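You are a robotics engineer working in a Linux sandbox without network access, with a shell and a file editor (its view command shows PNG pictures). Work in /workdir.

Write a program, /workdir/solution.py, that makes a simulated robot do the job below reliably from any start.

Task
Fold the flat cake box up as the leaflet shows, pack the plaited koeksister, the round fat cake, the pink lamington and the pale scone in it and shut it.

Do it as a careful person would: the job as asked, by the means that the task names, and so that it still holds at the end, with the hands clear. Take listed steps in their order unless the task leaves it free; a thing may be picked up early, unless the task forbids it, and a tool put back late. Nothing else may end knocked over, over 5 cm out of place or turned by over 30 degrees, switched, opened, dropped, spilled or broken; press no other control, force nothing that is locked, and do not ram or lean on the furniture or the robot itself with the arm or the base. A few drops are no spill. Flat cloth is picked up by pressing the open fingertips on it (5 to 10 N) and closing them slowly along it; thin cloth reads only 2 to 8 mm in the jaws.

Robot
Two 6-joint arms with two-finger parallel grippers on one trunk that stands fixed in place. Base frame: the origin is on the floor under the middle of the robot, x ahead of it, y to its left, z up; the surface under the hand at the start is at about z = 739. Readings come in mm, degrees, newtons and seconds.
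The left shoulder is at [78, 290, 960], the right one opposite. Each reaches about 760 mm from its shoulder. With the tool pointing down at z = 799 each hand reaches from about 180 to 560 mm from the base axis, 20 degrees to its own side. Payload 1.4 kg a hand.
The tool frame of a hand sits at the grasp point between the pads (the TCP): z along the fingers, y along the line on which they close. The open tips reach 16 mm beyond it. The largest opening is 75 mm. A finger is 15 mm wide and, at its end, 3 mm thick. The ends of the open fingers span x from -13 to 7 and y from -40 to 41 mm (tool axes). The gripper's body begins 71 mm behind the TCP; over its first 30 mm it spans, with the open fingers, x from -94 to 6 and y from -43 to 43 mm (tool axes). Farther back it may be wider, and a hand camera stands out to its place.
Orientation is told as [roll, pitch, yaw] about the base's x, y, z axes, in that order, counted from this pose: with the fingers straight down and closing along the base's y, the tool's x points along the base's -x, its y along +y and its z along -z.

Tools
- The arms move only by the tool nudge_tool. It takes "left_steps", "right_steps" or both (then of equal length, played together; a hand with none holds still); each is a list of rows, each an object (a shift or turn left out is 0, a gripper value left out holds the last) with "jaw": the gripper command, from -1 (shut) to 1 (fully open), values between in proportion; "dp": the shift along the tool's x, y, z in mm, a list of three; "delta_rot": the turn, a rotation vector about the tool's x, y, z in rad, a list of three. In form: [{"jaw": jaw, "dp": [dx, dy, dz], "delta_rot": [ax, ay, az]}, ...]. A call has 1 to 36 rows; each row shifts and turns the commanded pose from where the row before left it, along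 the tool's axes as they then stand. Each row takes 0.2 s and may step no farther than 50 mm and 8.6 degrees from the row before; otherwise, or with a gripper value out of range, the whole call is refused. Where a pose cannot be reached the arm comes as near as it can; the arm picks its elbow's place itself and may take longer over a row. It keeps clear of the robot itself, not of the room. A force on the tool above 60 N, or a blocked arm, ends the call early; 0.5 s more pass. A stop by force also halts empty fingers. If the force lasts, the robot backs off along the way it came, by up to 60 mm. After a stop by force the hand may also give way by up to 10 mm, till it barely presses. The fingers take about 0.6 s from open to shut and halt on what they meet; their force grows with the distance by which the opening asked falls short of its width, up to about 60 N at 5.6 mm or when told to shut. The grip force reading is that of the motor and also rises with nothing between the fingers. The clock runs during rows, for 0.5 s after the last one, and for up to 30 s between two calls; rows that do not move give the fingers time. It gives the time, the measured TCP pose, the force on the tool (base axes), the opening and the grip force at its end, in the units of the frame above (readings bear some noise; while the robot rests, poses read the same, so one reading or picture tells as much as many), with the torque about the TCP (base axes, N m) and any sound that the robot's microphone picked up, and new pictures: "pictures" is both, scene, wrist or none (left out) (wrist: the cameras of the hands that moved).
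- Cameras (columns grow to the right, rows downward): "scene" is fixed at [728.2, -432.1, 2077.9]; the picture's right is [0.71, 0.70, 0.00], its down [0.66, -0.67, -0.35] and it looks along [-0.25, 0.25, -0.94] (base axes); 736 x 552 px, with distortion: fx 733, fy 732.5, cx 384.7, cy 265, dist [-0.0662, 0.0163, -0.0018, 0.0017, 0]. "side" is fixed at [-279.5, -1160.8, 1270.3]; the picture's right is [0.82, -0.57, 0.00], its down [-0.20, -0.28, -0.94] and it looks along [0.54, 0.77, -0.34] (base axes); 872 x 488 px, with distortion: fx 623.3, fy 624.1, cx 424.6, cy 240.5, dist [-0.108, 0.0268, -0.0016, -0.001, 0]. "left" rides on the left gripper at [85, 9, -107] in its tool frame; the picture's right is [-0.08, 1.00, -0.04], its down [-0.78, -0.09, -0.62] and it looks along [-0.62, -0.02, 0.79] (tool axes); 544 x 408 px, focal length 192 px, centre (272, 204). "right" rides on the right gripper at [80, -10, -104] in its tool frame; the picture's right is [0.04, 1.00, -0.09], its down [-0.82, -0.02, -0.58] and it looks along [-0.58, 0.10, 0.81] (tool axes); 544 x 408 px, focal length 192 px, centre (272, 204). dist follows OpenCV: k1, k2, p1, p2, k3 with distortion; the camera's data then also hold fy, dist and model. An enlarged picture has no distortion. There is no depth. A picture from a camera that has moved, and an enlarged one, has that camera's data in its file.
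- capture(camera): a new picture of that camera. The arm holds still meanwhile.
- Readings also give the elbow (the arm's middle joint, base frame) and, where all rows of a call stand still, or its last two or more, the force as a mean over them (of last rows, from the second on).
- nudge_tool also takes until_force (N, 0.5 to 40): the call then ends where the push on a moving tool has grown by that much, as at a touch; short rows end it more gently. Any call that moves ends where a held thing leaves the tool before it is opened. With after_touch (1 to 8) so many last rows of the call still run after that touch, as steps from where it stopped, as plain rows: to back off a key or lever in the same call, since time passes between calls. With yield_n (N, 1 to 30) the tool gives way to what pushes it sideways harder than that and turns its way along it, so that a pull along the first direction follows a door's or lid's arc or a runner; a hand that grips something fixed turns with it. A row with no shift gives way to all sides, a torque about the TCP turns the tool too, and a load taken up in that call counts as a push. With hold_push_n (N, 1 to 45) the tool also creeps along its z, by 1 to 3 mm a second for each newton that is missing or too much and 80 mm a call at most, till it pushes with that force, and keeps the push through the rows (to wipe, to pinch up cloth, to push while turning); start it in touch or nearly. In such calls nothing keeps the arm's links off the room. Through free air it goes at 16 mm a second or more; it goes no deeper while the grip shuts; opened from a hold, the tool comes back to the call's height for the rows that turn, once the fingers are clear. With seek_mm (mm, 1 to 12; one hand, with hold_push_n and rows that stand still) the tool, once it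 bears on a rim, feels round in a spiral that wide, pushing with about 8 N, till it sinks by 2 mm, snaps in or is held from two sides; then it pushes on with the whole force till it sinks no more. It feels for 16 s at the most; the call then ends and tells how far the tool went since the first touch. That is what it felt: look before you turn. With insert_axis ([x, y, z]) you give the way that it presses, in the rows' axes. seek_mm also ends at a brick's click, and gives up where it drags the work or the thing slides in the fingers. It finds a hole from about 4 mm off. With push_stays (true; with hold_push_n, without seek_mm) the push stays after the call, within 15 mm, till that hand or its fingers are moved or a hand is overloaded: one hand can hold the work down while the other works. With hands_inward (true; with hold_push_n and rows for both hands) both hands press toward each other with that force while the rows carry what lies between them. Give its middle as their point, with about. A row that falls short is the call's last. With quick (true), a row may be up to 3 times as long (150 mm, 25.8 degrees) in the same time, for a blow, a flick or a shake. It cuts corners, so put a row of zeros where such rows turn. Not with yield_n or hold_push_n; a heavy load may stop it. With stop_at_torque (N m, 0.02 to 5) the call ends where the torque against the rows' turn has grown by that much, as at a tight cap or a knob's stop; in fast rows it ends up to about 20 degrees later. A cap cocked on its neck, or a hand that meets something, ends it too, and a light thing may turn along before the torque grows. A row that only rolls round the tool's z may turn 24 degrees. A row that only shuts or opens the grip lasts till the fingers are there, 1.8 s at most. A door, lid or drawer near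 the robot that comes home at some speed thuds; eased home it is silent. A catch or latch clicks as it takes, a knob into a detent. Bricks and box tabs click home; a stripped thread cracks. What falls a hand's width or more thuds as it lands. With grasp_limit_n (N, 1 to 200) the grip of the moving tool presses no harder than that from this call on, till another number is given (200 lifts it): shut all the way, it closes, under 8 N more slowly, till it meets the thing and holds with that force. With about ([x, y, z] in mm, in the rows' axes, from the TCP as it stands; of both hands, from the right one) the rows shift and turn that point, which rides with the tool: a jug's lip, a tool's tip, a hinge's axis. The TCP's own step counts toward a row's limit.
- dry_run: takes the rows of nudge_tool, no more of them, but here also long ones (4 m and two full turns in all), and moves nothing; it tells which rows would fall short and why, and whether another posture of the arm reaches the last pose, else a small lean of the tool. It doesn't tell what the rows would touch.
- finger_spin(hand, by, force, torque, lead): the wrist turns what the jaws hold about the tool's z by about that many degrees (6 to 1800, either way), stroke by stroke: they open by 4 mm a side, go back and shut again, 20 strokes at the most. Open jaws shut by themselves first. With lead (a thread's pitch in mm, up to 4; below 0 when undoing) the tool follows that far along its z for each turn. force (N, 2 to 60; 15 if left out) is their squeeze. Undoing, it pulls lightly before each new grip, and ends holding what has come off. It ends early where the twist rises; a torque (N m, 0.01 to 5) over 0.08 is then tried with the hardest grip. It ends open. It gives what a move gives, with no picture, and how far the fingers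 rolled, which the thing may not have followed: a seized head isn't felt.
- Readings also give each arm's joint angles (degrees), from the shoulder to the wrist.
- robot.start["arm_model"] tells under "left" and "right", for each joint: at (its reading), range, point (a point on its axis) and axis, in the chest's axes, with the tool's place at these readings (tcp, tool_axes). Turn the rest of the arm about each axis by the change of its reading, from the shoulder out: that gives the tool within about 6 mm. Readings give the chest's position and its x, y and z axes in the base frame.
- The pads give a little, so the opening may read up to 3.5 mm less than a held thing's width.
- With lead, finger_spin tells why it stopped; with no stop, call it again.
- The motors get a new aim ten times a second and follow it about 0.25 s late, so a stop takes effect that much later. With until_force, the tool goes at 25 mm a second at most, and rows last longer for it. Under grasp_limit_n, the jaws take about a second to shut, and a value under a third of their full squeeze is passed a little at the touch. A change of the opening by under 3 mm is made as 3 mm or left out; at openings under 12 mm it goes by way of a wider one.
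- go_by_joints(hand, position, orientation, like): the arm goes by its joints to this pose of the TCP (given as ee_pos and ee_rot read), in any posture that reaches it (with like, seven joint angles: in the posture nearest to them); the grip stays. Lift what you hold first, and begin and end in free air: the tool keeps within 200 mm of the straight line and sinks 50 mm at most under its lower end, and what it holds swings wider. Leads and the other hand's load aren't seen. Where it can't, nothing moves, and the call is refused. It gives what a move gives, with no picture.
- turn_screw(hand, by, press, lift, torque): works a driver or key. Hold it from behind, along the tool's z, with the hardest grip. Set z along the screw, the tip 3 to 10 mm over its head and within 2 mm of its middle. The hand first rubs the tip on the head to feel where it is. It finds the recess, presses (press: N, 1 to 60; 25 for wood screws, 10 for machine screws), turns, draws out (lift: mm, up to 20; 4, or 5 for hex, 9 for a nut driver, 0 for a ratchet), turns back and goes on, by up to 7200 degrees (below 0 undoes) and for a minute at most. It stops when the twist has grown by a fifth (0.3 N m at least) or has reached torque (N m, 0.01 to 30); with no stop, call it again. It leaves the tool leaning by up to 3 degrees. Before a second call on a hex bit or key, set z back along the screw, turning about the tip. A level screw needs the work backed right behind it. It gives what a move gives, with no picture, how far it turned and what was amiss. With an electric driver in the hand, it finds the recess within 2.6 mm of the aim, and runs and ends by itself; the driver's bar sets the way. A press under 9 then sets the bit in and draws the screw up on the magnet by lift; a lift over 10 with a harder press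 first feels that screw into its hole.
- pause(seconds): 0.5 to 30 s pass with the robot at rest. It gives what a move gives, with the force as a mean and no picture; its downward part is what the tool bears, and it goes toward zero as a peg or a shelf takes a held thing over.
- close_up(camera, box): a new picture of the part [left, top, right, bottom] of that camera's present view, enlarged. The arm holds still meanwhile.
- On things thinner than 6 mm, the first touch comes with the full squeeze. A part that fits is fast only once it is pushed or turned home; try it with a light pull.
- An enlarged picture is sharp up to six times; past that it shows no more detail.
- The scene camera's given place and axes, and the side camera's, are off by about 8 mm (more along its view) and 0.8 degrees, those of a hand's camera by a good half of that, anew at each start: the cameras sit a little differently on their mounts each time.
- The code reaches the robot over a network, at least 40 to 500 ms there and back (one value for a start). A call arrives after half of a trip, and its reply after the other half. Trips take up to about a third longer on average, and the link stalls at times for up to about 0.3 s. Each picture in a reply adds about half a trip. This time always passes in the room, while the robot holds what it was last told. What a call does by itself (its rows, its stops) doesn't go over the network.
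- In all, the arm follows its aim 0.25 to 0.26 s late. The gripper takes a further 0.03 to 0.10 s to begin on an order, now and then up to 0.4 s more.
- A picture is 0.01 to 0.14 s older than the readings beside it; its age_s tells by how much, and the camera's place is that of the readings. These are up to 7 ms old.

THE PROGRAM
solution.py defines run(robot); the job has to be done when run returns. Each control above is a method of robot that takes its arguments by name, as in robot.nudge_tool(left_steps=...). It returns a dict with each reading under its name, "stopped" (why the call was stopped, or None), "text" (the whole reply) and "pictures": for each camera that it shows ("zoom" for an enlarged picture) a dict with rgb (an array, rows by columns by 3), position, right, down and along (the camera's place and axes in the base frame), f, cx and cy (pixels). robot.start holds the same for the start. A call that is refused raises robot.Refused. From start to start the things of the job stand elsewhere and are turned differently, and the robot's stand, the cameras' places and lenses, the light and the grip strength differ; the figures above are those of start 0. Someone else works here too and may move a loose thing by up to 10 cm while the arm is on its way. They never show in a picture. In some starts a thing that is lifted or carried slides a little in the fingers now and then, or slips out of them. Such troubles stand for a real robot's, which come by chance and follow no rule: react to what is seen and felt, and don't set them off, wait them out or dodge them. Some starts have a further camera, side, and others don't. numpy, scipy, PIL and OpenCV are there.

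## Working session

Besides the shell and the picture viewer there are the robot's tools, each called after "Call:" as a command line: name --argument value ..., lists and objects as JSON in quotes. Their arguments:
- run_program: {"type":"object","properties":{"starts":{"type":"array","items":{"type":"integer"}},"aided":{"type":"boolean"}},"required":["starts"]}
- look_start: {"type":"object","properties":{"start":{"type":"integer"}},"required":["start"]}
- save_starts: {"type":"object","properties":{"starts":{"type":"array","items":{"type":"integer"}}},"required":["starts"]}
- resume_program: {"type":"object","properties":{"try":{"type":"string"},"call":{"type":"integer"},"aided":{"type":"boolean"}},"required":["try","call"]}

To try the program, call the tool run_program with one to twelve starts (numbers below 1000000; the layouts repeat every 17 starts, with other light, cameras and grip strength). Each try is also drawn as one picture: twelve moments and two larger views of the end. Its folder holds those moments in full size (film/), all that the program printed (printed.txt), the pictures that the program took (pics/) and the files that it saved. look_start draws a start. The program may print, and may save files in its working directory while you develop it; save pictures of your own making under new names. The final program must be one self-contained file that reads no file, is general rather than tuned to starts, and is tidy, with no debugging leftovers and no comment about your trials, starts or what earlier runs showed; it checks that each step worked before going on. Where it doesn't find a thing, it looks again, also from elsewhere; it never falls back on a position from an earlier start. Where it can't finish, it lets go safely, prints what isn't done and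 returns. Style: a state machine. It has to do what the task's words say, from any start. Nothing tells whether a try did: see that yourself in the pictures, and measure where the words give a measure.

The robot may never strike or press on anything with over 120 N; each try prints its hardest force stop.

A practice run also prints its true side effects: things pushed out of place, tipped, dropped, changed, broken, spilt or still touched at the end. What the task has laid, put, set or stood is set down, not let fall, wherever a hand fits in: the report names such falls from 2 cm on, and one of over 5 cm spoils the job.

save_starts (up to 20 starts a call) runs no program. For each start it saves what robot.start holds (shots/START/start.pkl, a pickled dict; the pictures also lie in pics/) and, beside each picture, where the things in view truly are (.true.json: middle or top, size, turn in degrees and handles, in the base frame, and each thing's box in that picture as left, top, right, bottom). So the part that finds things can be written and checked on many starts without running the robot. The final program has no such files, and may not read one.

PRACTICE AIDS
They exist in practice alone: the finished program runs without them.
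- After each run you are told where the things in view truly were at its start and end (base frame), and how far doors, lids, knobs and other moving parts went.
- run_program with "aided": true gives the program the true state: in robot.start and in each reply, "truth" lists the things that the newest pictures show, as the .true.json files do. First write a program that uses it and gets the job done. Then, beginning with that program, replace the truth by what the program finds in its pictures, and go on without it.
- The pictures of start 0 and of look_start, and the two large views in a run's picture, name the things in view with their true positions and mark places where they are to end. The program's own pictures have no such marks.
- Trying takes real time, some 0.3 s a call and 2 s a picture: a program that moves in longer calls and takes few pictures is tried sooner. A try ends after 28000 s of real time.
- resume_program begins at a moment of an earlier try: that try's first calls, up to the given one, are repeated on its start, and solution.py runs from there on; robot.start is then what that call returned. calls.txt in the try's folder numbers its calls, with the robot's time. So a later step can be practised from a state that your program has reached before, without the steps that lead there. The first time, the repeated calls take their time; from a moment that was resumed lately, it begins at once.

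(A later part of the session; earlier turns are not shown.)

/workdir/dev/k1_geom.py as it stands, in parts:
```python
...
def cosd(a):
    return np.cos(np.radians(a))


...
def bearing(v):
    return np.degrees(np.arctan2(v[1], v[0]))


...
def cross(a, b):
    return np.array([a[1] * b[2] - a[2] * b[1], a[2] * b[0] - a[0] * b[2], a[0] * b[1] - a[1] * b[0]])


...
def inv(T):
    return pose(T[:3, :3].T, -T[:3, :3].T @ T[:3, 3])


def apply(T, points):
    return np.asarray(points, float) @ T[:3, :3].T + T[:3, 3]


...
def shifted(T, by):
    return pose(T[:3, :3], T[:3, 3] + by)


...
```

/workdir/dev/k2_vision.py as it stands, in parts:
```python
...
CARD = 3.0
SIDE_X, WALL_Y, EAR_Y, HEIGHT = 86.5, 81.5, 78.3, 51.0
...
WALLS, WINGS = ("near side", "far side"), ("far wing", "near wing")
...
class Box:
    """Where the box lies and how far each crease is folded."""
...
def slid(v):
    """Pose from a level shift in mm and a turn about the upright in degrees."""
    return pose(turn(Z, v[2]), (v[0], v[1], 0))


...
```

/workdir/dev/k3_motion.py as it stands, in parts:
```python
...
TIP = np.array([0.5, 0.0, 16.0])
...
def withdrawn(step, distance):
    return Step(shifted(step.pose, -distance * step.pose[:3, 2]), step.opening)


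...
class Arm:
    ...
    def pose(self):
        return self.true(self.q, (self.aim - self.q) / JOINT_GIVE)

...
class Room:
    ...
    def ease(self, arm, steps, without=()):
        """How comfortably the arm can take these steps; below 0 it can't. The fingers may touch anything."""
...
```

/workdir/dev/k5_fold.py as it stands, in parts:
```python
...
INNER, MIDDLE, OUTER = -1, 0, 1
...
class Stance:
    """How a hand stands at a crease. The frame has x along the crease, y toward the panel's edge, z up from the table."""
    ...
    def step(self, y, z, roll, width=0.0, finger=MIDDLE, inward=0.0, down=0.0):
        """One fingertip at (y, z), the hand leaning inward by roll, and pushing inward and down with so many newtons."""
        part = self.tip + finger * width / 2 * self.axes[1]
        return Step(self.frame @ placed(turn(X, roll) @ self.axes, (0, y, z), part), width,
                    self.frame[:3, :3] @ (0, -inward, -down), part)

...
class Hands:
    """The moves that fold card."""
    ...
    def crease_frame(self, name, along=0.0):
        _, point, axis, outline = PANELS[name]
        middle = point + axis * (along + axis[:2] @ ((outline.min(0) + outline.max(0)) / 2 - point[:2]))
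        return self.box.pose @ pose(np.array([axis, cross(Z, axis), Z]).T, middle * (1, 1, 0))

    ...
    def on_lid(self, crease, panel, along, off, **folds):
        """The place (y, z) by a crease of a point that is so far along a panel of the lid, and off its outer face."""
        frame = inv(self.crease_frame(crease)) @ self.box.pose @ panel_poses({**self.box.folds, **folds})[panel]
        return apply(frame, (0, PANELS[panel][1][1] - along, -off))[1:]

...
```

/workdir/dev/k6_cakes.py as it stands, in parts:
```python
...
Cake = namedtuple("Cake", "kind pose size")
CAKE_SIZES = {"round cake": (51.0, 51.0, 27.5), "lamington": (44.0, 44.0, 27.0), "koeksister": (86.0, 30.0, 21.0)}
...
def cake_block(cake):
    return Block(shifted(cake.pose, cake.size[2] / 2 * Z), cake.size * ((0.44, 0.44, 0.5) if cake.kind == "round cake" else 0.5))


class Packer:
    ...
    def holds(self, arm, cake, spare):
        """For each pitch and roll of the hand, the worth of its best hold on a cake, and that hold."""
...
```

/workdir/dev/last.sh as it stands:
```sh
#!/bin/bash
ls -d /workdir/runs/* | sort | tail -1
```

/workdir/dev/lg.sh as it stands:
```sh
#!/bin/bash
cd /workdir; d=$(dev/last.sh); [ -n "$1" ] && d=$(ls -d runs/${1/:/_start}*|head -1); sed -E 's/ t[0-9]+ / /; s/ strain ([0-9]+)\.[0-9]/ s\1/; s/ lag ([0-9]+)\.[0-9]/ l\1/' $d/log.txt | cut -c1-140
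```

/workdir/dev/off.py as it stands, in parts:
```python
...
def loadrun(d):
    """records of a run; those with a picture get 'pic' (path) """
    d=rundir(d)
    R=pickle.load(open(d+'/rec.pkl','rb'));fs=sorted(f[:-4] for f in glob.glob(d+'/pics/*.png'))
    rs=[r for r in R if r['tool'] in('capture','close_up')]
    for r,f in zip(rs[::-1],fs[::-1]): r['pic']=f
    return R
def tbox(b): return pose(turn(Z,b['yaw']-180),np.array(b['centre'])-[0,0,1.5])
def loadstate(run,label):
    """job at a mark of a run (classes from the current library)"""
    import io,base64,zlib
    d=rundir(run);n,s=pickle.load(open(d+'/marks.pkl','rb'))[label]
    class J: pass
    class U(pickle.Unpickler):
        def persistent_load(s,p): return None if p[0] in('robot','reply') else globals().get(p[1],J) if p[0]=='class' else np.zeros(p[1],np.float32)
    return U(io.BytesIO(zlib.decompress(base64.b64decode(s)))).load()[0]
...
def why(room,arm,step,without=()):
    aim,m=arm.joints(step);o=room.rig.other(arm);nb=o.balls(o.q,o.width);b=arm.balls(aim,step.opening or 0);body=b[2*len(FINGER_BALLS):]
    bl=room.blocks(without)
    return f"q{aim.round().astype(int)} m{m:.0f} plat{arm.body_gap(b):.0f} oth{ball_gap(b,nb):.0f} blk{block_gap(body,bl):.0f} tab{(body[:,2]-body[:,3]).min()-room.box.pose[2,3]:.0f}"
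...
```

```bash
cd /workdir; cat > /tmp/s1.py <<'E'
exec(open('/workdir/dev/off.py').read())
OLD=(("round cake", (36, -36,0)), ("round cake", (-36, -36,0)), ("lamington", (47, 26,0)), ("koeksister", (-26, 24,0)))
NEW=(("round cake", (35, -38,0)), ("round cake", (-35, -38,0)), ("lamington", (37, 25,0)), ("koeksister", (-30, 21,-45)))
for r in ('070:1','070:2','070:4','070:8','070:13','074:10','074:6','074:16','074:4321','074:15'):
    job=loadstate(r,'pack');s=r.ljust(9)+f'{job.box.pose[:2,3].round()} {bearing(job.box.pose[:,0]):.0f}'
    for S in (OLD,NEW):
        for k in range(4): job.room.fixtures.pop(k,None)
        s+='\n    '
        for k,(kind,pl) in enumerate(S):
            c=Cake(kind,job.box.pose@shifted(slid(pl),CARD*Z),np.array(CAKE_SIZES[kind]))
            if k>=2:
              for arm in (job.left,):
                h=job.packer.holds(arm,c,9)
                s+=f" {kind[0]}:{len(h)} "+str([int(max([w for (p,ro),(w,_) in h.items() if p==P],default=0)) for P in (5,15,25,34)])+str(sorted({ro for _,ro in h}))
            job.room.fixtures[k]=cake_block(c)
    print(s)
E
python3 /tmp/s1.py
```

```text
070:1    [ 378. -113.] 0
     l:11 [18, 24, 26, 23][-22, -11, 0, 11] k:12 [24, 28, 29, 28][-6, 0, 6, 12]
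     l:11 [20, 24, 27, 28][-22, -11, 0, 11] k:15 [0, 29, 29, 28][-12, -6, 0, 6, 12]
070:2    [ 410. -104.] -4
     l:11 [21, 25, 27, 22][-22, -11, 0, 11] k:16 [26, 29, 29, 28][-12, -6, 0, 6, 12]
     l:12 [22, 26, 29, 28][-22, -11, 0, 11] k:15 [0, 29, 29, 25][-12, -6, 0, 6, 12]
070:4    [ 417. -150.] -2
     l:8 [0, 24, 26, 27][-22, -11, 0, 11] k:11 [23, 28, 28, 28][0, 6, 12]
     l:12 [18, 24, 26, 28][-22, -11, 0, 11] k:14 [0, 29, 29, 28][-12, -6, 0, 6, 12]
070:8    [ 431. -145.] -1
     l:8 [0, 21, 22, 22][-22, -11, 0, 11] k:9 [0, 25, 28, 28][-6, 0, 6, 12]
     l:8 [0, 22, 25, 25][-22, -11, 0, 11] k:12 [0, 23, 29, 28][-12, -6, 0, 6, 12]
070:13   [ 414. -132.] 2
     l:12 [20, 25, 26, 24][-22, -11, 0, 11] k:9 [26, 29, 28, 21][0, 6, 12]
     l:12 [21, 26, 29, 28][-22, -11, 0, 11] k:12 [0, 29, 29, 27][-6, 0, 6, 12]
074:10   [ 424. -125.] -3
     l:8 [0, 23, 24, 28][-22, -11, 0, 11] k:13 [23, 28, 29, 28][-12, -6, 0, 6, 12]
     l:10 [18, 24, 26, 28][-22, -11, 0, 11] k:15 [0, 29, 29, 28][-12, -6, 0, 6, 12]
074:6    [ 431. -155.] -5
     l:8 [0, 22, 22, 21][-22, -11, 0, 11] k:12 [18, 26, 29, 28][-12, -6, 0, 6, 12]
     l:8 [0, 23, 25, 27][-22, -11, 0, 11] k:15 [0, 25, 29, 27][-12, -6, 0, 6, 12]
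074:16   [ 438. -154.] 2
     l:7 [0, 20, 23, 22][-22, -11, 11] k:9 [0, 25, 28, 28][-6, 0, 6, 12]
     l:8 [0, 21, 24, 25][-22, -11, 0, 11] k:10 [0, 0, 29, 28][-12, -6, 0, 6, 12]
074:4321 [ 431. -100.] -2
     l:12 [20, 24, 26, 27][-22, -11, 0, 11] k:16 [25, 29, 29, 28][-12, -6, 0, 6, 12]
     l:12 [22, 25, 28, 28][-22, -11, 0, 11] k:15 [0, 29, 29, 25][-12, -6, 0, 6, 12]
074:15   [ 404. -142.] -1
     l:9 [19, 24, 25, 22][-22, -11, 0] k:15 [22, 29, 29, 28][-12, -6, 0, 6, 12]
     l:9 [20, 25, 28, 28][-22, -11, 0] k:15 [0, 29, 29, 26][-12, -6, 0, 6, 12]
```

```bash
cd /workdir; dev/lg.sh 074:55555 | awk '/== learn_left /{f=1} f' | head -120 | cut -c1-120
```

```text
== learn_left 60 cpu 6.3
stance near side 14.0 [-86.5   0.    0. ] [-10.   0.   0.]
#61 r[-108 0 23] F[0 -1 1] w75
#62 r[-110 0 2] F[3 -2 24] w74
#63 r[-106 -2 1] F[-3 0 24] w58 g10
#64 r[-100 -6 13] F[-8 -6 15] w21 nS5
#65 t136
#66 r[-128 -2 39] F[3 3 -4] w75
#67 r[-132 -70 195] F[1 6 2] w75
see q0.53 5s
== fold_sides1 70 cpu 11.6
stance near side 14.0 [-86.5   0.    0. ] [-10.   0.   0.]
#71 r[-108 2 27] F[4 3 -1] w75
#72 r[-110 0 1] F[0 -1 24] w74
#73 r[-108 -3 1] F[0 2 24] w54 g9 nS6
#74 r[-112 -3 2] F[-6 0 25] w47 g22 |426,-161 y-10 nS8
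#75 r[-109 -5 26] F[3 6 20] w43 g17 nS51
#76 (r w40 g20) |427,-161 y-10
#77 r[-133 -1 43] F[5 4 -2] w75 |426,-161 y-10 nS25
#78 r[-133 -69 196] F[-1 -4 -3] w75
see q0.53 2s
== fold_sides2 81 cpu 14.2
stance near side 14.0 [-86.5   0.    0. ] [-10.   0.   0.]
#82 r[-102 0 44] F[1 1 1] w75
#83 r[-105 -1 1] F[3 1 22] w74
#84 r[-100 -2 1] F[0 2 21] w57 g4 nS30
#85 r[-92 -3 2] F[-4 1 25] w37 g5 nS55
#86 r[-83 -3 2] F[-1 1 22] w15 g3 nS80
#87 r[-82 -4 2] F[-5 2 22] w10 g9 nS88
#88 r[-89 -6 9] F[-13 -5 21] w3 g15 |429,-161 y-10 nS128
#89 t209
#90 r[-124 -1 62] F[5 5 -2] w75 |428,-162 y-10 nS74
#91 r[-135 -70 196] F[0 4 2] w75
see q0.53 4s
== fold_sides3 94 cpu 18.7
place [ 420.8 -238.9  741.7] 0.0
stance near side 14.0 [-86.5   0.    0. ] [-9.4  0.  -3.4]
#95 r[-97 5 85] F[-2 0 0] w44
#96 r[-99 5 38] F[-2 -3 2] w44
#97 r[-90 4 38] F[1 0 1] w2 g35 |423,-159 y-9 nS84
#98 r[-90 3 39] F[1 0 0] w2 g35 |422,-244 y1
#99 r[-90 3 85] F[-1 0 -2] w44 nS74
#100 r[-140 -162 199] F[0 2 -3] w75
see q0.53 2s
== fold_sides4 103 cpu 21.5
stance near side 14.0 [-86.5   0.    0. ] [-10.   0.   0.]
#104 r[-71 0 73] F[-1 -1 1] w75
#105 r[-70 -2 8] F[-1 0 21] w74
#106 r[-65 -4 20] F[-8 0 24] w63 nS98
#107 r[-55 -4 18] F[-7 0 24] w38 nS131
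#108 r[-60 -5 16] F[-3 1 23] w22 g8 nS145 nFE-21 nBE-21
#109 (r w16 g9) |423,-244 y1 nS147 nFE-29 nBE-29
#110 r[-98 0 72] F[0 0 -2] w75 nS87 nFE-13 nBE-13
#111 r[-142 -163 197] F[2 0 2] w75
see q0.53 4s
== fold_sides5 114 cpu 26.2
stance near side 14.0 [-86.5   0.    0. ] [-10.   0.   0.]
#115 r[-67 -2 79] F[-4 -3 1] w75
#116 r[-65 -1 12] F[1 0 21] w74
#117 r[-59 -4 24] F[-10 -2 24] w62 nS108
#118 r[-51 -4 18] F[-6 0 23] w38 nS138
#119 r[-56 -5 15] F[-10 0 24] w21 g9 |425,-244 y1 nS151 nFE-39 nBE-39
#120 (r w16 g3) nS158 nFE-70 nBE-70
#121 r[-87 -2 72] F[1 0 -1] w75 nS94 nFE-38 nBE-38
#122 r[-144 -162 198] F[-1 3 -3] w75
see q0.53 5s
== fold_sides6 125 cpu 31.7
stance far side 14.0 [86.5  0.   0. ] [-10.   0.   0.]
#126 r[109 -3 23] F[-13 -1 1] w75
#127 r[109 -1 1] F[-2 -1 21] w74
#128 r[111 -3 1] F[-4 0 20] w53 g5
#129 r[114 -1 3] F[5 0 19] w47 g15 |425,-245 y1 fS3
#130 r[90 1 5] F[5 1 16] w0 g44 |423,-245 y0 fS0
#131 r[90 2 5] F[10 1 13] w0 g43 |419,-245 y0
#132 t341
#133 r[129 1 40] F[-11 -1 1] w74
#134 r[-135 39 195] F[-2 0 -3] w74
see q0.53 5s
== fold_sides7 137 cpu 37.4
stance far side 14.0 [86.5  0.   0. ] [-10.   0.   0.]
#138 r[110 2 22] F[-2 0 4] w74
#139 r[107 1 2] F[-8 -1 22] w74
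#140 r[121 0 2] F[-6 0 19] w34 g5 |417,-245 y0
#141 r[114 1 3] F[1 0 18] w1 g1
#142 r[115 1 3] F[4 0 16] w0
#143 r[115 1 3] F[3 1 16] w0
#144 r[90 2 4] F[7 1 19] w0 |407,-246 y0
#145 r[90 2 4] F[8 -1 19] w0 |407,-245 y0
#146 t384
#147 r[127 0 40] F[-9 -1 0] w75
#148 r[-124 37 196] F[2 0 0] w75
see q0.53 5s
== fold_sides8 151 cpu 43.4
stance far side 14.0 [86.5  0.   0. ] [-10.   0.   0.]
#152 r[109 2 24] F[-4 -1 1] w75
#153 r[106 1 2] F[-1 -1 20] w74
#154 r[115 0 2] F[6 1 19] w44 g6 |406,-245 y0 fS1
#155 r[111 0 3] F[4 0 18] w7 |405,-245 y0 fS-0
#156 r[109 2 3] F[3 0 16] w0 g4
#157 r[110 1 3] F[2 0 16] w0 g3
#158 r[89 2 4] F[8 1 18] w0 g4 |397,-246 y0
#159 r[90 1 5] F[11 2 17] w0 g4 |396,-246 y0
#160 t427
#161 r[125 1 39] F[-3 0 1] w75 |397,-246 y0
#162 r[-114 39 197] F[2 2 1] w75
see q0.53 6s
== fold_sides9 165 cpu 49.3
stance far side 14.0 [86.5  0.   0. ] [-10.   0.   0.]
#166 r[109 -1 23] F[-3 1 0] w75
#167 r[107 1 2] F[-5 0 21] w74
#168 r[110 0 2] F[-2 1 19] w53 g8 |396,-246 y0
#169 r[112 1 3] F[-3 -1 18] w23 g1 |395,-246 y0
#170 r[107 1 3] F[0 1 18] w0 g44
#171 r[88 3 1] F[8 0 21] w0 g44 |382,-248 y0 nS93
#172 r[88 1 2] F[8 2 19] w0 g44
#173 |382,-247 y0
#174 r[125 0 39] F[-10 0 1] w75
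#175 r[-96 40 197] F[3 0 4] w75
see q0.53 6s
== fold_sides10 178 cpu 55.5
```

```bash
cd /workdir; cat dev/prys.py; python3 dev/prys.py 070 074 | cut -c1-220 | head -70
```

```text
exec(open('/workdir/dev/off.py').read())
LONG={'front':'front wall','top':'inner wall','flap':'lid flap','near side':'right side','far side':'left side','near wing':'right lid wing','far wing':'left lid wing'}
def vec(r,k): return np.array(eval([l for l in r['text'].split('\n') if l.startswith(k+':')][0].split(':')[1]))
for pat in sys.argv[1:]:
  for d in sorted(glob.glob('/workdir/runs/'+pat.replace(':','_start')+('' if ':' in pat else '*'))):
    R=pickle.load(open(d+'/rec.pkl','rb'));N={r['n']:i for i,r in enumerate(R)};lines=open(d+'/log.txt').read().split('\n');out=[]
    for l,nx in zip(lines,lines[1:]):
        m=re.match(r'stance ([a-z ]+) ',l)
        if not m or m[1] not in LONG or nx[0]!='#': continue
        i=N[int(nx.split()[0][1:])];key='flat cake box '+LONG[m[1]]
        fold=lambda r:r['truth'].get(key,{'now':0})['now']
        if fold(R[i])>3: continue
        j=next((k for k in range(i,min(i+12,len(R)-1)) if R[k]['tool']=='pause'),None)
        if j is None: continue
        B=tbox(R[i]['truth']['flat cake box']);ax=B[:3,:3]@PANELS[m[1]][2];s=AB[m[1]]
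        for r in(R[i+1],R[j-2]):
            a=r['arms']['right'];F=vec(r,'right_wrist_force');M=vec(r,'right_moment')*1000-cross(a['pose'][:3,:3]@TIP,F)
            z=a['pose'][:3,2];roll=np.degrees(np.arctan2(z@cross(Z,ax),-z[2]))
            s+=f" {(M@ax/F[2])/a['width']+0.5:.2f}/{roll:.1f}"
        out.append(s+f" >{fold(R[j+1]):.0f}")
    print(d[14:],' | '.join(out[:8]))
070_start1 nS 0.88/-2.0 -0.35/-1.7 >18 | fS 1.17/-3.8 0.61/37.9 >18 | T 0.93/-3.1 -0.10/36.9 >15 | F 0.54/-2.9 -0.12/37.8 >20 | fW 1.31/-4.3 0.23/34.6 >19 | nW 0.61/-2.1 -inf/32.7 >1 | nW 0.84/-2.3 -0.38/39.3 >22 | Fl 0.
070_start10 nS 0.99/-3.0 0.09/-3.2 >18 | fS 1.09/-3.4 0.11/32.8 >25 | T 0.31/-2.0 -0.04/36.6 >18 | F 0.43/-2.2 -0.05/36.4 >16
070_start11 fS 0.72/-3.5 0.32/35.5 >15 | nS 1.06/-3.2 0.28/-3.0 >21 | T 0.76/-2.0 0.06/36.5 >11 | F 0.49/-1.9 121.79/38.9 >7 | fW 0.91/-4.5 -0.12/32.6 >17 | nW 1.08/-3.5 -inf/31.5 >1 | nW 1.03/-2.9 -0.08/38.4 >21 | Fl 0.
070_start13 nS 0.95/-2.5 0.06/-2.5 >21 | T 0.55/-2.2 0.12/35.7 >17 | F 0.44/-2.2 -0.01/37.2 >14 | fW 0.99/-4.3 0.20/33.3 >20 | nW 0.96/-3.4 -inf/31.2 >0 | nW 0.94/-3.1 0.00/38.2 >20 | Fl 0.80/-2.5 -0.00/36.6 >22
070_start2 nS 1.04/-3.5 0.25/-3.6 >16 | fS 1.00/-3.7 0.16/32.4 >9 | T 0.59/-2.5 -0.15/36.4 >15 | F -0.12/-2.4 -0.04/38.8 >16 | fW 0.90/-3.9 -0.76/30.8 >4 | nW 0.01/-5.3 -0.27/39.0 >21 | Fl 0.42/-2.5 0.20/38.5 >19
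070_start3 nS 0.59/-3.0 0.24/-3.4 >20 | fS 0.77/-3.4 -0.25/33.5 >14 | T 0.55/-1.7 -0.07/35.0 >16 | F 0.38/-1.7 0.06/38.5 >15 | fW 0.84/-3.9 0.09/34.6 >15 | nW 0.12/-5.4 0.41/37.8 >20 | Fl 0.61/-2.5 0.05/38.2 >20
070_start4 nS 0.93/-3.0 0.03/-2.4 >22 | fS 1.11/-4.1 0.16/34.4 >16 | T 0.80/-2.6 0.02/36.9 >25 | F 0.55/-2.1 0.02/38.5 >17 | fW 1.06/-4.5 0.14/34.1 >20 | nW -0.09/-4.4 -0.11/36.1 >30 | Fl 0.89/-2.6 0.02/37.9 >30
070_start5 fS 1.19/-3.5 0.43/35.5 >18 | nS 0.75/-2.5 0.19/-2.3 >0 | nS 0.90/-2.8 -0.13/-2.4 >19 | T 0.69/-2.8 0.09/38.8 >21 | F 0.19/-2.3 -0.19/39.8 >0 | F 0.32/-2.5 0.20/-2.7 >14 | fW 1.13/-4.2 0.06/34.6 >18 | nW 0.93/-
070_start6 nS 0.09/-4.5 0.06/-4.4 >17 | fS 0.93/-4.1 0.12/32.4 >19 | T 0.60/-2.0 0.06/36.5 >16 | F 0.22/-1.9 -0.36/30.3 >-0 | F 0.24/-2.2 0.12/35.1 >14
070_start7 nS -0.07/-3.3 -0.03/-3.6 >16 | fS 0.94/-3.4 0.14/34.1 >11 | T 0.64/-1.7 -0.06/37.5 >16 | F 0.37/-1.5 0.18/38.9 >15 | fW 1.06/-4.2 0.22/34.8 >14 | nW 0.03/-4.8 -0.01/36.7 >19 | Fl 0.69/-2.5 0.06/37.8 >21
070_start8 nS 0.95/-2.6 0.47/-2.7 >23 | fS 0.92/-3.9 -0.11/34.2 >14 | T 0.67/-2.4 0.08/36.7 >16 | F 0.02/-1.7 -0.07/38.0 >15 | fW 1.00/-4.3 -0.20/34.6 >20 | nW 1.08/-3.6 -0.03/38.8 >20 | Fl 0.74/-2.4 -0.03/34.1 >21
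070_start9 fS 0.95/-3.5 0.06/36.5 >17 | nS 0.98/-3.2 0.00/-3.2 >18 | T 0.82/-1.9 0.20/38.2 >16 | F 0.60/-1.6 -0.11/38.0 >16 | fW 1.05/-4.5 0.27/33.4 >18 | nW 0.98/-2.7 -0.51/38.8 >20 | Fl 0.89/-2.5 -0.02/38.3 >21
074_start10 nS 1.04/-3.1 0.11/-3.2 >18 | fS 1.09/-3.7 0.13/32.8 >25 | T 0.55/-2.2 -0.00/35.9 >18 | F 0.22/-1.9 -0.06/36.1 >16 | fW 0.94/-3.9 -0.05/32.9 >24 | nW 0.04/-4.5 0.06/35.1 >26 | Fl 0.65/-2.4 0.02/37.8 >24
074_start1020 fS 0.90/-3.7 -0.17/36.5 >15 | nS 0.98/-3.0 0.19/-2.9 >0 | nS 1.04/-2.9 0.46/-3.1 >12 | T 0.85/-2.3 0.17/37.6 >17 | F 0.56/-1.8 0.06/38.2 >15 | fW 1.04/-4.5 -0.33/34.5 >19 | nW 1.03/-3.1 inf/31.9 >0 | nW 1.1
074_start14 nS 0.89/-2.4 -inf/31.5 >0 | nS 0.92/-3.3 0.00/-2.4 >19 | fS 0.96/-3.9 -0.08/38.0 >15 | T 0.85/-2.2 0.07/37.4 >18 | F 0.34/-1.8 -0.02/37.9 >15 | fW 1.02/-4.6 -0.04/34.1 >18 | nW 0.86/-2.6 -inf/33.1 >0 | nW 1.0
074_start15 nS 0.52/-2.7 0.27/-3.1 >21 | fS 1.09/-4.0 0.19/37.7 >17 | T 0.65/-1.7 -0.02/37.2 >18 | F 0.57/-1.9 0.03/37.7 >17 | fW 1.07/-4.5 0.03/34.6 >20 | nW 0.93/-3.5 -0.06/38.3 >21 | Fl 0.55/-2.4 -0.02/37.8 >25
074_start16 nS 0.52/-2.7 0.24/-3.1 >20 | fS 1.07/-4.1 0.14/33.4 >18 | T 0.65/-1.9 0.13/36.8 >24 | F 0.43/-1.6 -0.07/31.4 >0 | F 0.47/-2.2 0.08/32.5 >12 | fW 0.96/-4.4 0.04/34.0 >18 | nW 1.02/-3.3 -inf/32.9 >0 | nW 1.07/-
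074_start3 nS 0.19/-3.1 0.15/-3.5 >19 | fS 0.91/-3.0 0.01/33.1 >16 | T 0.81/-2.4 -0.17/37.6 >9 | F 0.37/-2.0 0.05/37.8 >14 | fW 0.86/-3.6 0.09/34.0 >15 | nW 0.06/-4.7 0.33/37.8 >20 | Fl 0.52/-2.3 0.43/38.3 >21
074_start4321 nS 0.52/-2.8 0.27/-3.3 >21 | fS 0.85/-4.3 -0.18/34.2 >17 | T 0.35/-2.1 -0.02/36.9 >17 | F 0.32/-2.1 0.04/37.1 >14 | fW 0.90/-4.2 -0.10/35.0 >18 | nW 0.16/-5.0 0.22/36.8 >21 | Fl 0.60/-2.5 0.10/36.8 >22
074_start55555 nS 1.03/-2.8 -0.02/-3.0 >5 | fS 1.05/-3.6 inf/35.3 >0 | fS 1.05/-3.9 -inf/37.3 >0 | fS 0.93/-3.6 -inf/37.7 >0 | fS 1.02/-3.7 -inf/32.9 >0 | fS 1.01/-4.1 -inf/34.0 >0 | fS 1.10/-4.1 -inf/33.3 >0 | fS 0.97/-
074_start6 nS 0.14/-4.5 0.11/-4.4 >18 | fS 0.89/-3.6 -0.11/32.8 >18 | T 0.76/-2.4 0.01/36.1 >17 | F 0.29/-2.2 0.25/26.6 >-0 | F 0.32/-2.2 -0.31/32.1 >12 | fW 0.97/-4.2 0.13/32.9 >19 | nW 0.02/-4.8 0.25/30.7 >19 | Fl 0.56
074_start7 nS -0.05/-3.2 -0.00/-2.9 >21 | fS 1.03/-3.7 0.10/33.5 >16 | T 0.74/-1.8 -0.04/38.4 >18 | F 0.47/-1.5 0.23/40.4 >16 | fW 0.97/-4.6 0.23/34.9 >19 | nW 0.00/-4.8 0.32/36.7 >21 | Fl 0.89/-2.6 -0.01/38.8 >20/workdir/dev/prys.py:19: RuntimeWarning: divide by zero encountered in scalar divide
  s+=f" {(M@ax/F[2])/a['width']+0.5:.2f}/{roll:.1f}"
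```

```bash
cd /workdir; cat > dev/pd.py <<'E'
# pd.py RUN:START crease n0 n1 : details of a pry
exec(open('/workdir/dev/off.py').read())
def vec(r,k): return np.array(eval([l for l in r['text'].split('\n') if l.startswith(k+':')][0].split(':')[1]))
R=loadrun(sys.argv[1]);name=sys.argv[2]
for r in R:
    if int(sys.argv[3])<=r['n']<=int(sys.argv[4]) and r['tool']=='nudge_tool':
        a=r['arms']['right'];F=vec(r,'right_wrist_force')
        if F[2]<10: continue
        W=[x for x in R if 'look' in x][0]['look']['W'];B=W@tbox(r['truth']['flat cake box']);b=Box(B);fr=Hands(None,None,b).crease_frame(name);ax=fr[:3,0]
        M=vec(r,'right_moment')*1000-cross(a['pose'][:3,:3]@TIP,F);z=a['pose'][:3,2];roll=np.degrees(np.arctan2(z@cross(Z,ax),-z[2]))
        tips=apply(inv(fr)@a['pose'],np.array([TIP+s*a['width']/2*Y for s in(-1,1)]));tips=tips[np.argsort(tips[:,1])]
        print(r['n'],f"w{a['width']:.0f} g{vec(r,'right_grasp_force'):.1f} share{(M@ax/F[2])/max(a['width'],1)+0.5:.2f} roll{-roll:.1f} F",(F@fr[:3,:3]).round(),'inner',tips[0,1:].round(1),'outer',tips[1,1:].round(1),'defl',(a['aim']-a['q']).round(1))
E
python3 dev/pd.py 074:55555 "far side" 126 200; echo;  python3 dev/pd.py 074:55555 "near side" 61 75; echo; dev/lg.sh 074:14 | grep -A8 "stance far side" | head -9;  dev/lg.sh 074:16 | grep -A8 "stance near wing" | head -19
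```

```text
127 w74 g0.1 share1.05 roll3.6 F [ 1. -2. 21.] inner [-14.7   3.8] outer [59.4 -0.8] defl [ 0.1  6.2  2.7 -5.8  4.3  1.2]
128 w53 g5.4 share0.01 roll2.1 F [ 0. -4. 20.] inner [-2.2  2.4] outer [50.9  0.5] defl [ 0.4  6.8  2.3 -4.1  4.5  0.7]
129 w47 g15.2 share-0.15 roll-0.5 F [-0.  5. 19.] inner [4.3 2.5] outer [51.6  2.8] defl [ 0.1  6.2  3.7 -1.5  4.3  0.6]
130 w0 g43.6 share4.10 roll-35.3 F [-1.  5. 16.] inner [3.4 4.9] outer [3.4 4.9] defl [ 0.4  6.   5.  19.8  3.7 -3.2]
131 w0 g43.3 share-9.47 roll-38.2 F [-1. 10. 13.] inner [3.2 5.4] outer [3.2 5.4] defl [ 0.2  5.8  4.6 19.5  3.2 -3. ]
139 w74 g0.2 share1.05 roll3.9 F [ 1. -8. 22.] inner [-16.3   4.1] outer [57.4 -1. ] defl [ 0.2  6.1  2.7 -6.1  4.7  1.7]
140 w34 g5.1 share0.19 roll0.7 F [-0. -6. 19.] inner [17.1  2.3] outer [51.3  1.8] defl [ 0.2  6.3  3.2 -3.3  4.5  0.6]
141 w1 g1.3 share4.74 roll-2.0 F [-0.  1. 18.] inner [27.4  2.6] outer [28.1  2.6] defl [ 0.1  6.1  3.6  1.1  4.3 -0.1]
142 w0 g0.1 share3.00 roll-5.6 F [ 0.  4. 16.] inner [28.1  2.5] outer [28.2  2.5] defl [ 0.2  5.8  3.9  6.2  4.3 -0.5]
143 w0 g0.1 share2.19 roll-5.7 F [-1.  3. 16.] inner [28.3  2.8] outer [28.4  2.8] defl [ 0.2  5.8  4.   6.3  4.4 -0.5]
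144 w0 g0.1 share-4.57 roll-37.3 F [-1.  7. 19.] inner [3.8 3.8] outer [3.8 3.8] defl [ 0.4  7.   5.6 22.   3.4 -3.2]
145 w0 g0.1 share-8.16 roll-41.0 F [ 1.  8. 19.] inner [3.1 3.9] outer [3.1 3.9] defl [ 0.2  6.4  5.1 22.6  2.9 -3.4]
153 w74 g0.2 share0.93 roll3.7 F [ 1. -1. 20.] inner [-17.1   3.9] outer [57.  -0.8] defl [ 0.1  6.2  2.  -5.7  4.4  1.7]
154 w44 g6.5 share-0.40 roll1.3 F [-1.  6. 19.] inner [6.4 2.7] outer [50.8  1.6] defl [ 0.1  6.5  2.5 -3.6  4.6  0.7]
155 w7 g0.8 share-1.33 roll-0.6 F [ 0.  4. 18.] inner [21.4  2.8] outer [28.1  2.9] defl [ 0.3  6.3  2.9 -0.5  4.5  0.1]
156 w0 g3.6 share1.76 roll-3.8 F [-0.  3. 16.] inner [22.8  2.8] outer [22.8  2.8] defl [ 0.1  5.7  3.7  4.3  4.5 -0.7]
157 w0 g3.2 share8.40 roll-4.9 F [-0.  2. 16.] inner [23.3  3. ] outer [23.3  3. ] defl [ 0.2  5.9  3.4  5.8  4.5 -0.7]
158 w0 g3.6 share-5.67 roll-37.7 F [-1.  8. 18.] inner [2.9 4.1] outer [2.9 4.1] defl [ 0.4  6.6  5.5 22.6  3.4 -3.4]
159 w0 g4.0 share-14.75 roll-41.6 F [-2. 11. 17.] inner [4.  5.4] outer [4.  5.4] defl [ 0.5  6.2  5.  23.1  2.9 -3.4]
167 w74 g0.0 share1.02 roll3.7 F [ 0. -5. 21.] inner [-16.2   4. ] outer [57.9 -0.8] defl [ 0.2  5.8  2.5 -5.9  4.5  1.6]
168 w53 g7.7 share-0.04 roll2.2 F [-1. -2. 19.] inner [-2.7  2.5] outer [50.6  0.5] defl [ 0.3  6.3  2.3 -4.3  4.8  1. ]
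169 w23 g1.3 share1.28 roll-0.2 F [ 1. -3. 18.] inner [14.1  2.5] outer [36.9  2.6] defl [ 0.   6.3  2.5 -1.3  4.4  0.4]
170 w0 g43.8 share7.70 roll-2.0 F [-1.  0. 18.] inner [20.9  2.7] outer [20.9  2.7] defl [0.1 5.9 3.3 1.8 4.4 0.1]
171 w0 g43.7 share-7.86 roll-32.9 F [-0.  8. 21.] inner [1.7 1.2] outer [1.7 1.2] defl [ 0.4  7.1  5.3 21.2  3.9 -3. ]
172 w0 g43.6 share-11.47 roll-40.0 F [-2.  8. 19.] inner [1.3 2.3] outer [1.3 2.3] defl [ 0.7  6.4  4.6 21.6  3.2 -2.9]
189 w74 g0.1 share1.01 roll4.1 F [ 0. -3. 21.] inner [-18.3   4.8] outer [55.6 -0.5] defl [ 0.3  6.4  2.3 -6.2  4.5  1.7]
190 w26 g2.5 share0.04 roll-0.1 F [ 1.  5. 20.] inner [21.2  2.5] outer [47.7  2.6] defl [ 0.2  6.9  2.4 -2.4  3.9  0.7]
191 w0 g44.4 share5.52 roll-3.7 F [-0.  1. 17.] inner [30.   2.7] outer [30.   2.7] defl [ 0.2  6.4  3.2  3.2  4.  -0.1]
192 w0 g43.3 share-8.04 roll-34.0 F [-2. 10. 20.] inner [3.3 2.2] outer [3.3 2.2] defl [ 0.7  7.4  5.4 22.3  3.6 -2.8]
193 w0 g43.8 share-7.72 roll-40.6 F [-3.  8. 18.] inner [1.7 2.3] outer [1.7 2.3] defl [ 0.8  6.4  5.1 22.2  2.8 -2.9]

62 w74 g0.0 share1.03 roll2.8 F [-2. -3. 24.] inner [-13.4   3.3] outer [61.  -0.3] defl [ 0.3  5.1  2.4 -1.3 -5.1  0.9]
63 w58 g9.9 share-0.02 roll3.0 F [-0.  3. 24.] inner [-9.3  2.8] outer [48.6 -0.2] defl [ 0.   4.9  2.8 -2.1 -5.8  0.6]
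64 w21 g0.0 share-0.21 roll-40.9 F [-6.  8. 15.] inner [5.  6.3] outer [21.  20.1] defl [ -0.6   3.2   0.4 -19.6   3.4  -3.6]
72 w74 g0.0 share0.49 roll2.5 F [-1. -0. 24.] inner [-13.3   2.7] outer [61.1 -0.5] defl [ 0.5  5.1  2.3 -1.2 -4.8  1.2]
73 w54 g8.9 share0.15 roll2.9 F [ 2. -0. 24.] inner [-5.6  2.9] outer [48.9  0.1] defl [ 0.   5.3  2.2 -1.8 -5.6  0.5]
74 w47 g22.3 share-0.05 roll0.9 F [ 0.  6. 25.] inner [1.8 2.8] outer [49.1  2.1] defl [-1.1  5.2  2.3 -4.1 -4.1 -0.6]
75 w43 g17.0 share0.28 roll-44.2 F [ 6. -3. 20.] inner [ 7.2 11.5] outer [38.  41.3] defl [ -1.    4.    0.2 -23.4   4.9  -3.3]

stance far side 14.0 [86.5 -0.   0. ] [-10.   0.   0.]
#119 r[110 4 24] F[5 -1 -1] w75
#120 r[108 5 2] F[-4 -1 22] w74
#121 r[108 7 2] F[-5 -1 20] w60 g15 |418,-236 y0
#122 r[103 5 23] F[9 -2 19] w55 g11 |417,-235 y0 fS47
#123 r[109 5 22] F[4 -2 16] w47 g13 |408,-236 y0 fS42
#124 (r w47 g13)
#125 r[130 5 37] F[-7 0 -1] w75 fS15
#126 r[-191 10 187] F[4 2 3] w75
stance near wing 6.9 [ -82.3 -207.6    0. ] [-9.8  0.   1.7]
#432 r[-100 -216 24] F[0 -1 1] w67
#433 r[-102 -217 3] F[1 0 24] w66
#434 r[-93 -218 3] F[-3 1 26] w58 g12 |412,-138 y-7
#435 r[-67 -218 6] F[-9 0 20] w0 g3 |410,-137 y-7
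#436 r[-67 -217 7] F[-4 0 15] w0 g2
#437 t1232
#438 r[-105 -213 40] F[3 3 -2] w75 |412,-141 y-7
#439 r[-147 -369 196] F[0 2 -1] w75
--
stance near wing 14.0 [ -82.3 -222.6    0. ] [-10.   0.   0.]
#457 r[-100 -222 22] F[-1 0 1] w66
#458 r[-103 -222 0] F[4 0 25] w65
#459 r[-99 -222 -1] F[-4 0 26] w52 g22 |420,-139 y1
#460 r[-105 -224 19] F[-6 0 23] w39 g8 |425,-136 y3 fBE91 nW40
#461 r[-103 -224 20] F[-7 1 22] w38 g22 nW44
#462 (r w38 g21)
#463 r[-119 -221 39] F[3 0 -2] w75 |423,-138 y2 nW20
#464 r[-259 -287 268] F[2 -1 2] w75
```

```bash
cd /workdir; dev/lg.sh 074:7 | sed -n '636,682p' | cut -c1-100; sed -n '/^class Place/,/^def survey/p' dev/k4_scene.py; sed -n '/^def forward/,/^def weight/p' dev/k1_geom.py
```

```text
place [ 429.5 -121.   741.5] 3.0
stance far side -0.5 [86.5  0.   0. ] [ 9.8 -0.  -1.7]
#644 r[89 7 85] F[7 2 1] w44
#645 r[89 4 39] F[7 3 2] w44
#646 r[89 4 36] F[3 1 1] w2 g35 |406,-111 y3
#647 r[89 4 36] F[-4 -1 -1] w2 g35 |423,-130 y3
#648 r[89 5 82] F[14 4 -1] w44
#649 r[-147 -57 198] F[1 0 1] w75
see q0.53 3s
== shut3 652 cpu 230.6
stance front 14.0 [ 0.  81.5  0. ] [-9.4  0.  -3.4]
#653 l[6 80 79] F[0 -1 1] w3
#654 l[4 83 52] F[0 1 8] w4 g2
stance back 14.0 [  0.  -81.5   0. ] [ 8.7 -0.  -5. ]
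#655 (l w4 g3) r[-20 -151 164] F[-1 -1 2] w3
#656 (l w4 g2) r[3 -115 149] F[0 -1 2] w3
#657 r[4 -95 139] F[1 -3 1] w3 s1 l0
#658 (l w4 g2) r[4 -96 135] F[-3 2 1] w3 s1 l0
#659 r[5 -90 112] F[0 -1 1] w40 B56 L53 s1 l0
#660 (l w4 g2) r[4 -90 89] F[-2 0 4] w75 B59 L57 s2 l2
#661 (l w4 g2) r[6 -83 91] F[-4 -6 7] w75 B67 s15 l13
#662 r[4 -62 95] F[-8 -6 16] w74 B91 L80 nBE92 fBE91 s34 l22
#663 r[4 -64 96] F[0 -2 -1] w75 |424,-129 y3 L61
TROUBLE something holds the right hand back
== shut4 663 cpu 230.9
#664 l[-16 146 64] F[2 -3 -5] w75 |423,-143 y8 L68 Fl63 fBE90
#665 l[-17 146 63] F[2 -1 -1] w75
#666 r[-13 -85 141] F[3 0 -5] w75 |422,-143 y8 B54 L54
#667 r[-13 -84 141] F[1 0 -1] w75
#668 r[-148 -31 198] F[1 -1 1] w75 B53 L53
#669 l[-125 314 192] F[-3 4 -3] w75 nBE89
see q0.53 5s
stance front 14.0 [ 0.  81.5  0. ] [-9.4  0.  -3.4]
#673 l[5 82 76] F[1 -1 2] w3
#674 l[-14 111 2] F[3 -3 0] w2
stance back 14.0 [  0.  -81.5   0. ] [ 8.7 -0.  -5. ]
#675 r[-17 -146 166] F[0 1 1] w3
#676 r[4 -111 150] F[-3 5 1] w3
#677 r[4 -89 139] F[2 -3 0] w3 s0 l1
#678 r[3 -91 132] F[-2 3 1] w3 s2 l2
#679 r[5 -85 112] F[0 -2 2] w40 B57 L54 s0 l2
#680 r[6 -88 93] F[-5 3 7] w75 |422,-142 y8 B58 L62 s7 l7
#681 r[8 -87 93] F[-2 -6 9] w74 |422,-140 y8 fBE88 s23 l18
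#682 r[6 -101 80] F[-5 -4 12] w74 |422,-116 y11 B39 L75 fBE89 s37 l18
#683 r[8 -102 81] F[0 -1 -3] w75 |422,-117 y11 B51 L60
TROUBLE something holds the right hand back
== shut5 683 cpu 236.7
class Place:
    """A pose for the box near the one that the arms like: clear of the fixtures, and well on the table.

    A fingertip that closes on the point pried must not have to climb the table's edge."""

    LEEWAY = np.array([14.0, 45.0, 5.0])

    def __init__(self, box, fixtures, corner, liked, pried):
        self.fixtures, self.corner, self.liked, self.pried = fixtures, corner, liked, pried
        self.rim = apply(inv(box.pose), box.points())
        self.pose = min((shifted(slid(liked + self.LEEWAY * off), box.pose[2, 3] * Z)
                         for off in itertools.product(np.linspace(-2.8, 2.8, 15), repeat=3)), key=self.cost)

    def cost(self, T):
        balls = np.c_[apply(T, self.rim), np.zeros(len(self.rim))]
        inset = apply(inv(self.corner) @ T, [(-SIDE_X, 70, 0), (-SIDE_X, -250, 0), (*self.pried, 0)])[:, 0]
        lacks = np.array([30 - block_gap(balls, [self.fixtures["tray"]]), 50 - block_gap(balls, [self.fixtures["leaflet"]]),
                          22 - inset[:2].min(), 14 - abs(inset[2] - 4)])
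        off = (np.r_[T[:2, 3], bearing(T[:, 0])] - self.liked) / self.LEEWAY
        return off @ off + (np.maximum(lacks, 0) ** 2).sum() / 50

    def suits(self, T):
        return self.cost(T) < self.cost(self.pose) + 4


# ---------------------------------------------------------------- getting to know an arm by its pictures of the flat blank

def tip_corners(width):
    return np.array([[5.5, sign * (width / 2 + 1.1), 15.7] for sign in (-1, 1)])


def find_tips(view, mount, width):
    """The directions in which a hand's camera sees its two dark fingertips against a lighter ground, or None."""
    found = []
    grey = cv2.GaussianBlur(view.rgb[..., :2].mean(-1), (0, 0), 0.8)
    rows, columns = np.indices(grey.shape)
    for corner in tip_corners(width):
        tip, shank = view.project(np.array([corner, corner - (4, 0, 25)]), mount)
        length, ahead = np.linalg.norm(tip - shank), unit(tip - shank)
        near = np.hypot(columns - tip[0], rows - tip[1]) < 1.1 * length
        dark, light = np.percentile(grey[near], (2, 60))
        labels, count = ndimage.label(ndimage.binary_opening(near & (grey < (dark + light) / 2)))
        if count == 0 or light < 1.6 * dark:
            return None
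        finger = np.argwhere(labels == 1 + np.argmax(np.bincount(labels.ravel())[1:]))[:, ::-1]
        reach = finger @ ahead
        end = finger[reach > reach.max() - 0.05 * length].mean(0)
        found.append(end + (reach.max() - end @ ahead) * ahead)
        if np.linalg.norm(found[-1] - tip) > 0.85 * length:
            return None
    return (np.array(found) - view.centre) / view.focal


def fit_arm(arm):
    """Fit the arm's errors to its sightings (joints, camera pose) and to its fingertips' directions; gives the misses in mm."""
    def misses(errors):
        arm.set_errors(errors)
        parts = []
        for q, camera in arm.sightings:
            off = inv(arm.true(q) @ pose(p=TIP)) @ camera @ inv(arm.mount) @ pose(p=TIP)
            parts.append(np.r_[off[:3, 3] / 0.7, np.degrees(log_rot(off[:3, :3])) / 0.15])
        for width, directions in arm.tips:
            tips = apply(inv(arm.mount), tip_corners(width))
            parts.append(450 * (tips[:, :2] / tips[:, 2:] - directions).ravel())
        return np.concatenate(parts + [errors])

    fit = least_squares(misses, arm.errors, loss="soft_l1", f_scale=2.0, max_nfev=12)
    return 0.7 * np.linalg.norm(misses(fit.x)[:6 * len(arm.sightings)].reshape(-1, 6)[:, :3], axis=1)


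def survey_steps(room, arm, around, count):
def forward(side, q):
    """Tool pose, joint points and joint axes at the joint angles q."""
    out = heading(q[0])
    normal = cross(Z, out)

    def link(angle):
        return sind(angle) * out + cosd(angle) * Z

    shoulder = ARM_FOOT[side] + SHOULDER_OUT * out
    elbow = shoulder + UPPER_ARM * link(q[1])
    pitch = elbow + FOREARM * link(q[1] + q[2]) + FOREARM_RISE * link(q[1] + q[2] - 90)
    lean = q[1] + q[2] + q[3]
    wrist = pitch + WRIST * link(lean)
    swing = link(lean + 90)
    z = turn(swing, q[4]) @ link(lean)
    x = turn(z, q[5]) @ swing
    T = pose(np.array([x, cross(z, x), z]).T, wrist + HAND * z + HAND_OFFSET * x)
    return T, np.array([ARM_FOOT[side], shoulder, elbow, pitch, wrist, wrist]), np.array([Z, normal, normal, normal, swing, z])


def inverse(side, T):
    """Joint angles for a tool pose, and their least distance from a limit (negative: out of reach)."""
    x, z = T[:3, 0], T[:3, 2]
    wrist = T[:3, 3] - HAND * z - HAND_OFFSET * x - ARM_FOOT[side]
    q0 = bearing(wrist)
    out = heading(q0)
    lean = np.degrees(np.arctan2(z @ out, z[2])) % 360
    along, swing = sind(lean) * out + cosd(lean) * Z, cosd(lean) * out - sind(lean) * Z
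    q4 = np.degrees(np.arctan2(cross(along, z) @ swing, along @ z))
    q5 = np.degrees(np.arctan2(cross(swing, x) @ z, swing @ x))
    pitch = wrist - WRIST * along - SHOULDER_OUT * out
    span, fore = np.linalg.norm(pitch), np.hypot(FOREARM, FOREARM_RISE)
    bend = np.arccos(np.clip((span ** 2 - UPPER_ARM ** 2 - fore ** 2) / (2 * UPPER_ARM * fore), -1, 1))
    q1 = np.degrees(np.arctan2(pitch @ out, pitch[2]) - np.arctan2(fore * np.sin(bend), UPPER_ARM + fore * np.cos(bend)))
    q2 = np.degrees(bend + np.arctan2(FOREARM_RISE, FOREARM))
    q = np.array([q0, q1, q2, wrap(lean - q1 - q2), q4, q5])
    return q, min((q - JOINT_LOW).min(), (JOINT_HIGH - q).min()) - max(0.0, span - UPPER_ARM - fore)


def weight_torques(side, q):
```

```bash
cd /workdir; cat > /tmp/s2.py <<'E'
exec(open('/workdir/dev/off.py').read())
for r in ('070:1','070:2','070:4','070:8','070:13','074:10','074:6','074:16','074:4321','074:15'):
    job=loadstate(r,'put_tray_back');H=job.hands;print(r.ljust(9)+f'{job.box.pose[:2,3].round()} {bearing(job.box.pose[:,0]):.0f}',end=' pin:')
    for roll in (-60,-68,-75):
        w=6.7/cosd(roll)
        print([int(job.room.ease(job.left,[(s:=Stance(H.crease_frame('front'),0,p)).step(-5,HEIGHT+10,roll,w,INNER),s.step(-5,HEIGHT+3,roll,w,INNER,down=8),s.step(30,HEIGHT+15,roll,w,INNER)],['front','top','inner'])) for p in (10,20,30)],end='')
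    job.box.folds.update(back=50,lid=50)
    def fork(s,lid,back,along=62):
        low=H.on_lid("back","back",34.5,-1.5,back=back);y,z=H.on_lid("back","lid",along,0,back=back,lid=lid)-low
        return s.step(*low,-np.degrees(np.arctan2(z,-y)),75,OUTER)
    print(' fork',[[int(job.room.ease(job.right,[withdrawn(fork(s:=Stance(H.crease_frame('back'),180,p),L,B),30),fork(s,L,B),fork(s,68,90)],['back','lid','flap',*WINGS])) for p in (20,30,40)] for B,L in((46,44),(52,48),(58,50))])
print(why(job.room,job.right,fork(Stance(H.crease_frame('back'),180,30),48,52),['back','lid']))
E
python3 /tmp/s2.py
```

```text
070:1    [ 378. -113.] 0 pin:[-130, -151, -163][-126, -155, -154][-119, -158, -143] fork [[-158, -183, -209], [-148, -163, -190], [-148, -147, -175]]
070:2    [ 410. -104.] -4 pin:[-138, -159, -156][-137, -159, -145][-133, -156, -132] fork [[-153, -149, -171], [-153, -147, -150], [-153, -147, -141]]
070:4    [ 417. -150.] -2 pin:[-135, -156, -160][-133, -165, -150][-127, -158, -137] fork [[-150, -171, -196], [-150, -148, -176], [-150, -144, -160]]
070:8    [ 431. -145.] -1 pin:[-128, -148, -161][-124, -150, -157][-116, -152, -147] fork [[-157, -187, -211], [-147, -164, -192], [-147, -145, -177]]
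070:13   [ 414. -132.] 2 pin:[-127, -147, -160][-123, -150, -161][-115, -152, -150] fork [[-168, -195, -220], [-149, -172, -201], [-149, -151, -186]]
074:10   [ 424. -125.] -3 pin:[-142, -163, -150][-141, -157, -140][-137, -162, -126] fork [[-154, -167, -193], [-154, -147, -174], [-154, -147, -159]]
074:6    [ 431. -155.] -5 pin:[-146, -161, -150][-145, -161, -139][-141, -166, -125] fork [[-154, -169, -195], [-154, -147, -177], [-154, -147, -162]]
074:16   [ 438. -154.] 2 pin:[-126, -146, -160][-122, -148, -158][-114, -149, -148] fork [[-184, -212, -237], [-155, -190, -218], [-145, -171, -203]]
074:4321 [ 431. -100.] -2 pin:[-144, -159, -150][-144, -160, -138][-141, -160, -124] fork [[-157, -160, -190], [-157, -150, -171], [-157, -150, -152]]
074:15   [ 404. -142.] -1 pin:[-131, -152, -160][-128, -156, -151][-120, -160, -139] fork [[-153, -163, -190], [-153, -147, -171], [-153, -147, -154]]
q[-17  86  59  88 -42  92] m-39 plat176 oth523 blk59 tab-76
```

```bash
cd /workdir; sed -i "s/crease_frame('front'),0,p/crease_frame('front'),180,p/; s/crease_frame('back'),180,/crease_frame('back'),0,/g" /tmp/s2.py; python3 /tmp/s2.py
```

```text
070:1    [ 378. -113.] 0 pin:[17, 21, 24][18, 22, 22][18, 20, 9] fork [[-193, -184, -160], [-154, -123, -128], [2, 3, -101]]
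070:2    [ 410. -104.] -4 pin:[23, 25, 27][23, 25, 18][19, 17, 5] fork [[-191, -189, -170], [-132, -132, -141], [3, 6, -119]]
070:4    [ 417. -150.] -2 pin:[19, 22, 25][19, 22, 22][18, 21, 10] fork [[-192, -185, -164], [-158, -129, -134], [4, 5, -111]]
070:8    [ 431. -145.] -1 pin:[23, 25, 27][23, 25, 23][22, 21, 10] fork [[-184, -190, -169], [-142, -162, -134], [6, 6, -106]]
070:13   [ 414. -132.] 2 pin:[19, 23, 25][19, 23, 13][19, 11, -100] fork [[-189, -180, -157], [-153, -119, -126], [4, 6, -102]]
074:10   [ 424. -125.] -3 pin:[17, 21, 23][17, 21, 24][17, 21, 12] fork [[-184, -177, -162], [-130, -128, -136], [3, 7, -114]]
074:6    [ 431. -155.] -5 pin:[19, 22, 24][19, 22, 25][19, 22, 14] fork [[-184, -173, -160], [-135, -126, -135], [6, 7, -113]]
074:16   [ 438. -154.] 2 pin:[24, 26, 27][23, 26, 25][23, 23, 12] fork [[-191, -182, -157], [-143, -120, -123], [5, 6, 2]]
074:4321 [ 431. -100.] -2 pin:[19, 22, 25][19, 23, 22][19, 22, 9] fork [[-184, -176, -164], [-146, -132, -140], [2, 1, -119]]
074:15   [ 404. -142.] -1 pin:[29, 31, 32][30, 29, 17][21, 15, 4] fork [[-188, -188, -165], [-181, -129, -133], [6, 7, -109]]
q[-22  68 133 -88 -79  96] m-25 plat67 oth525 blk65 tab-31
```

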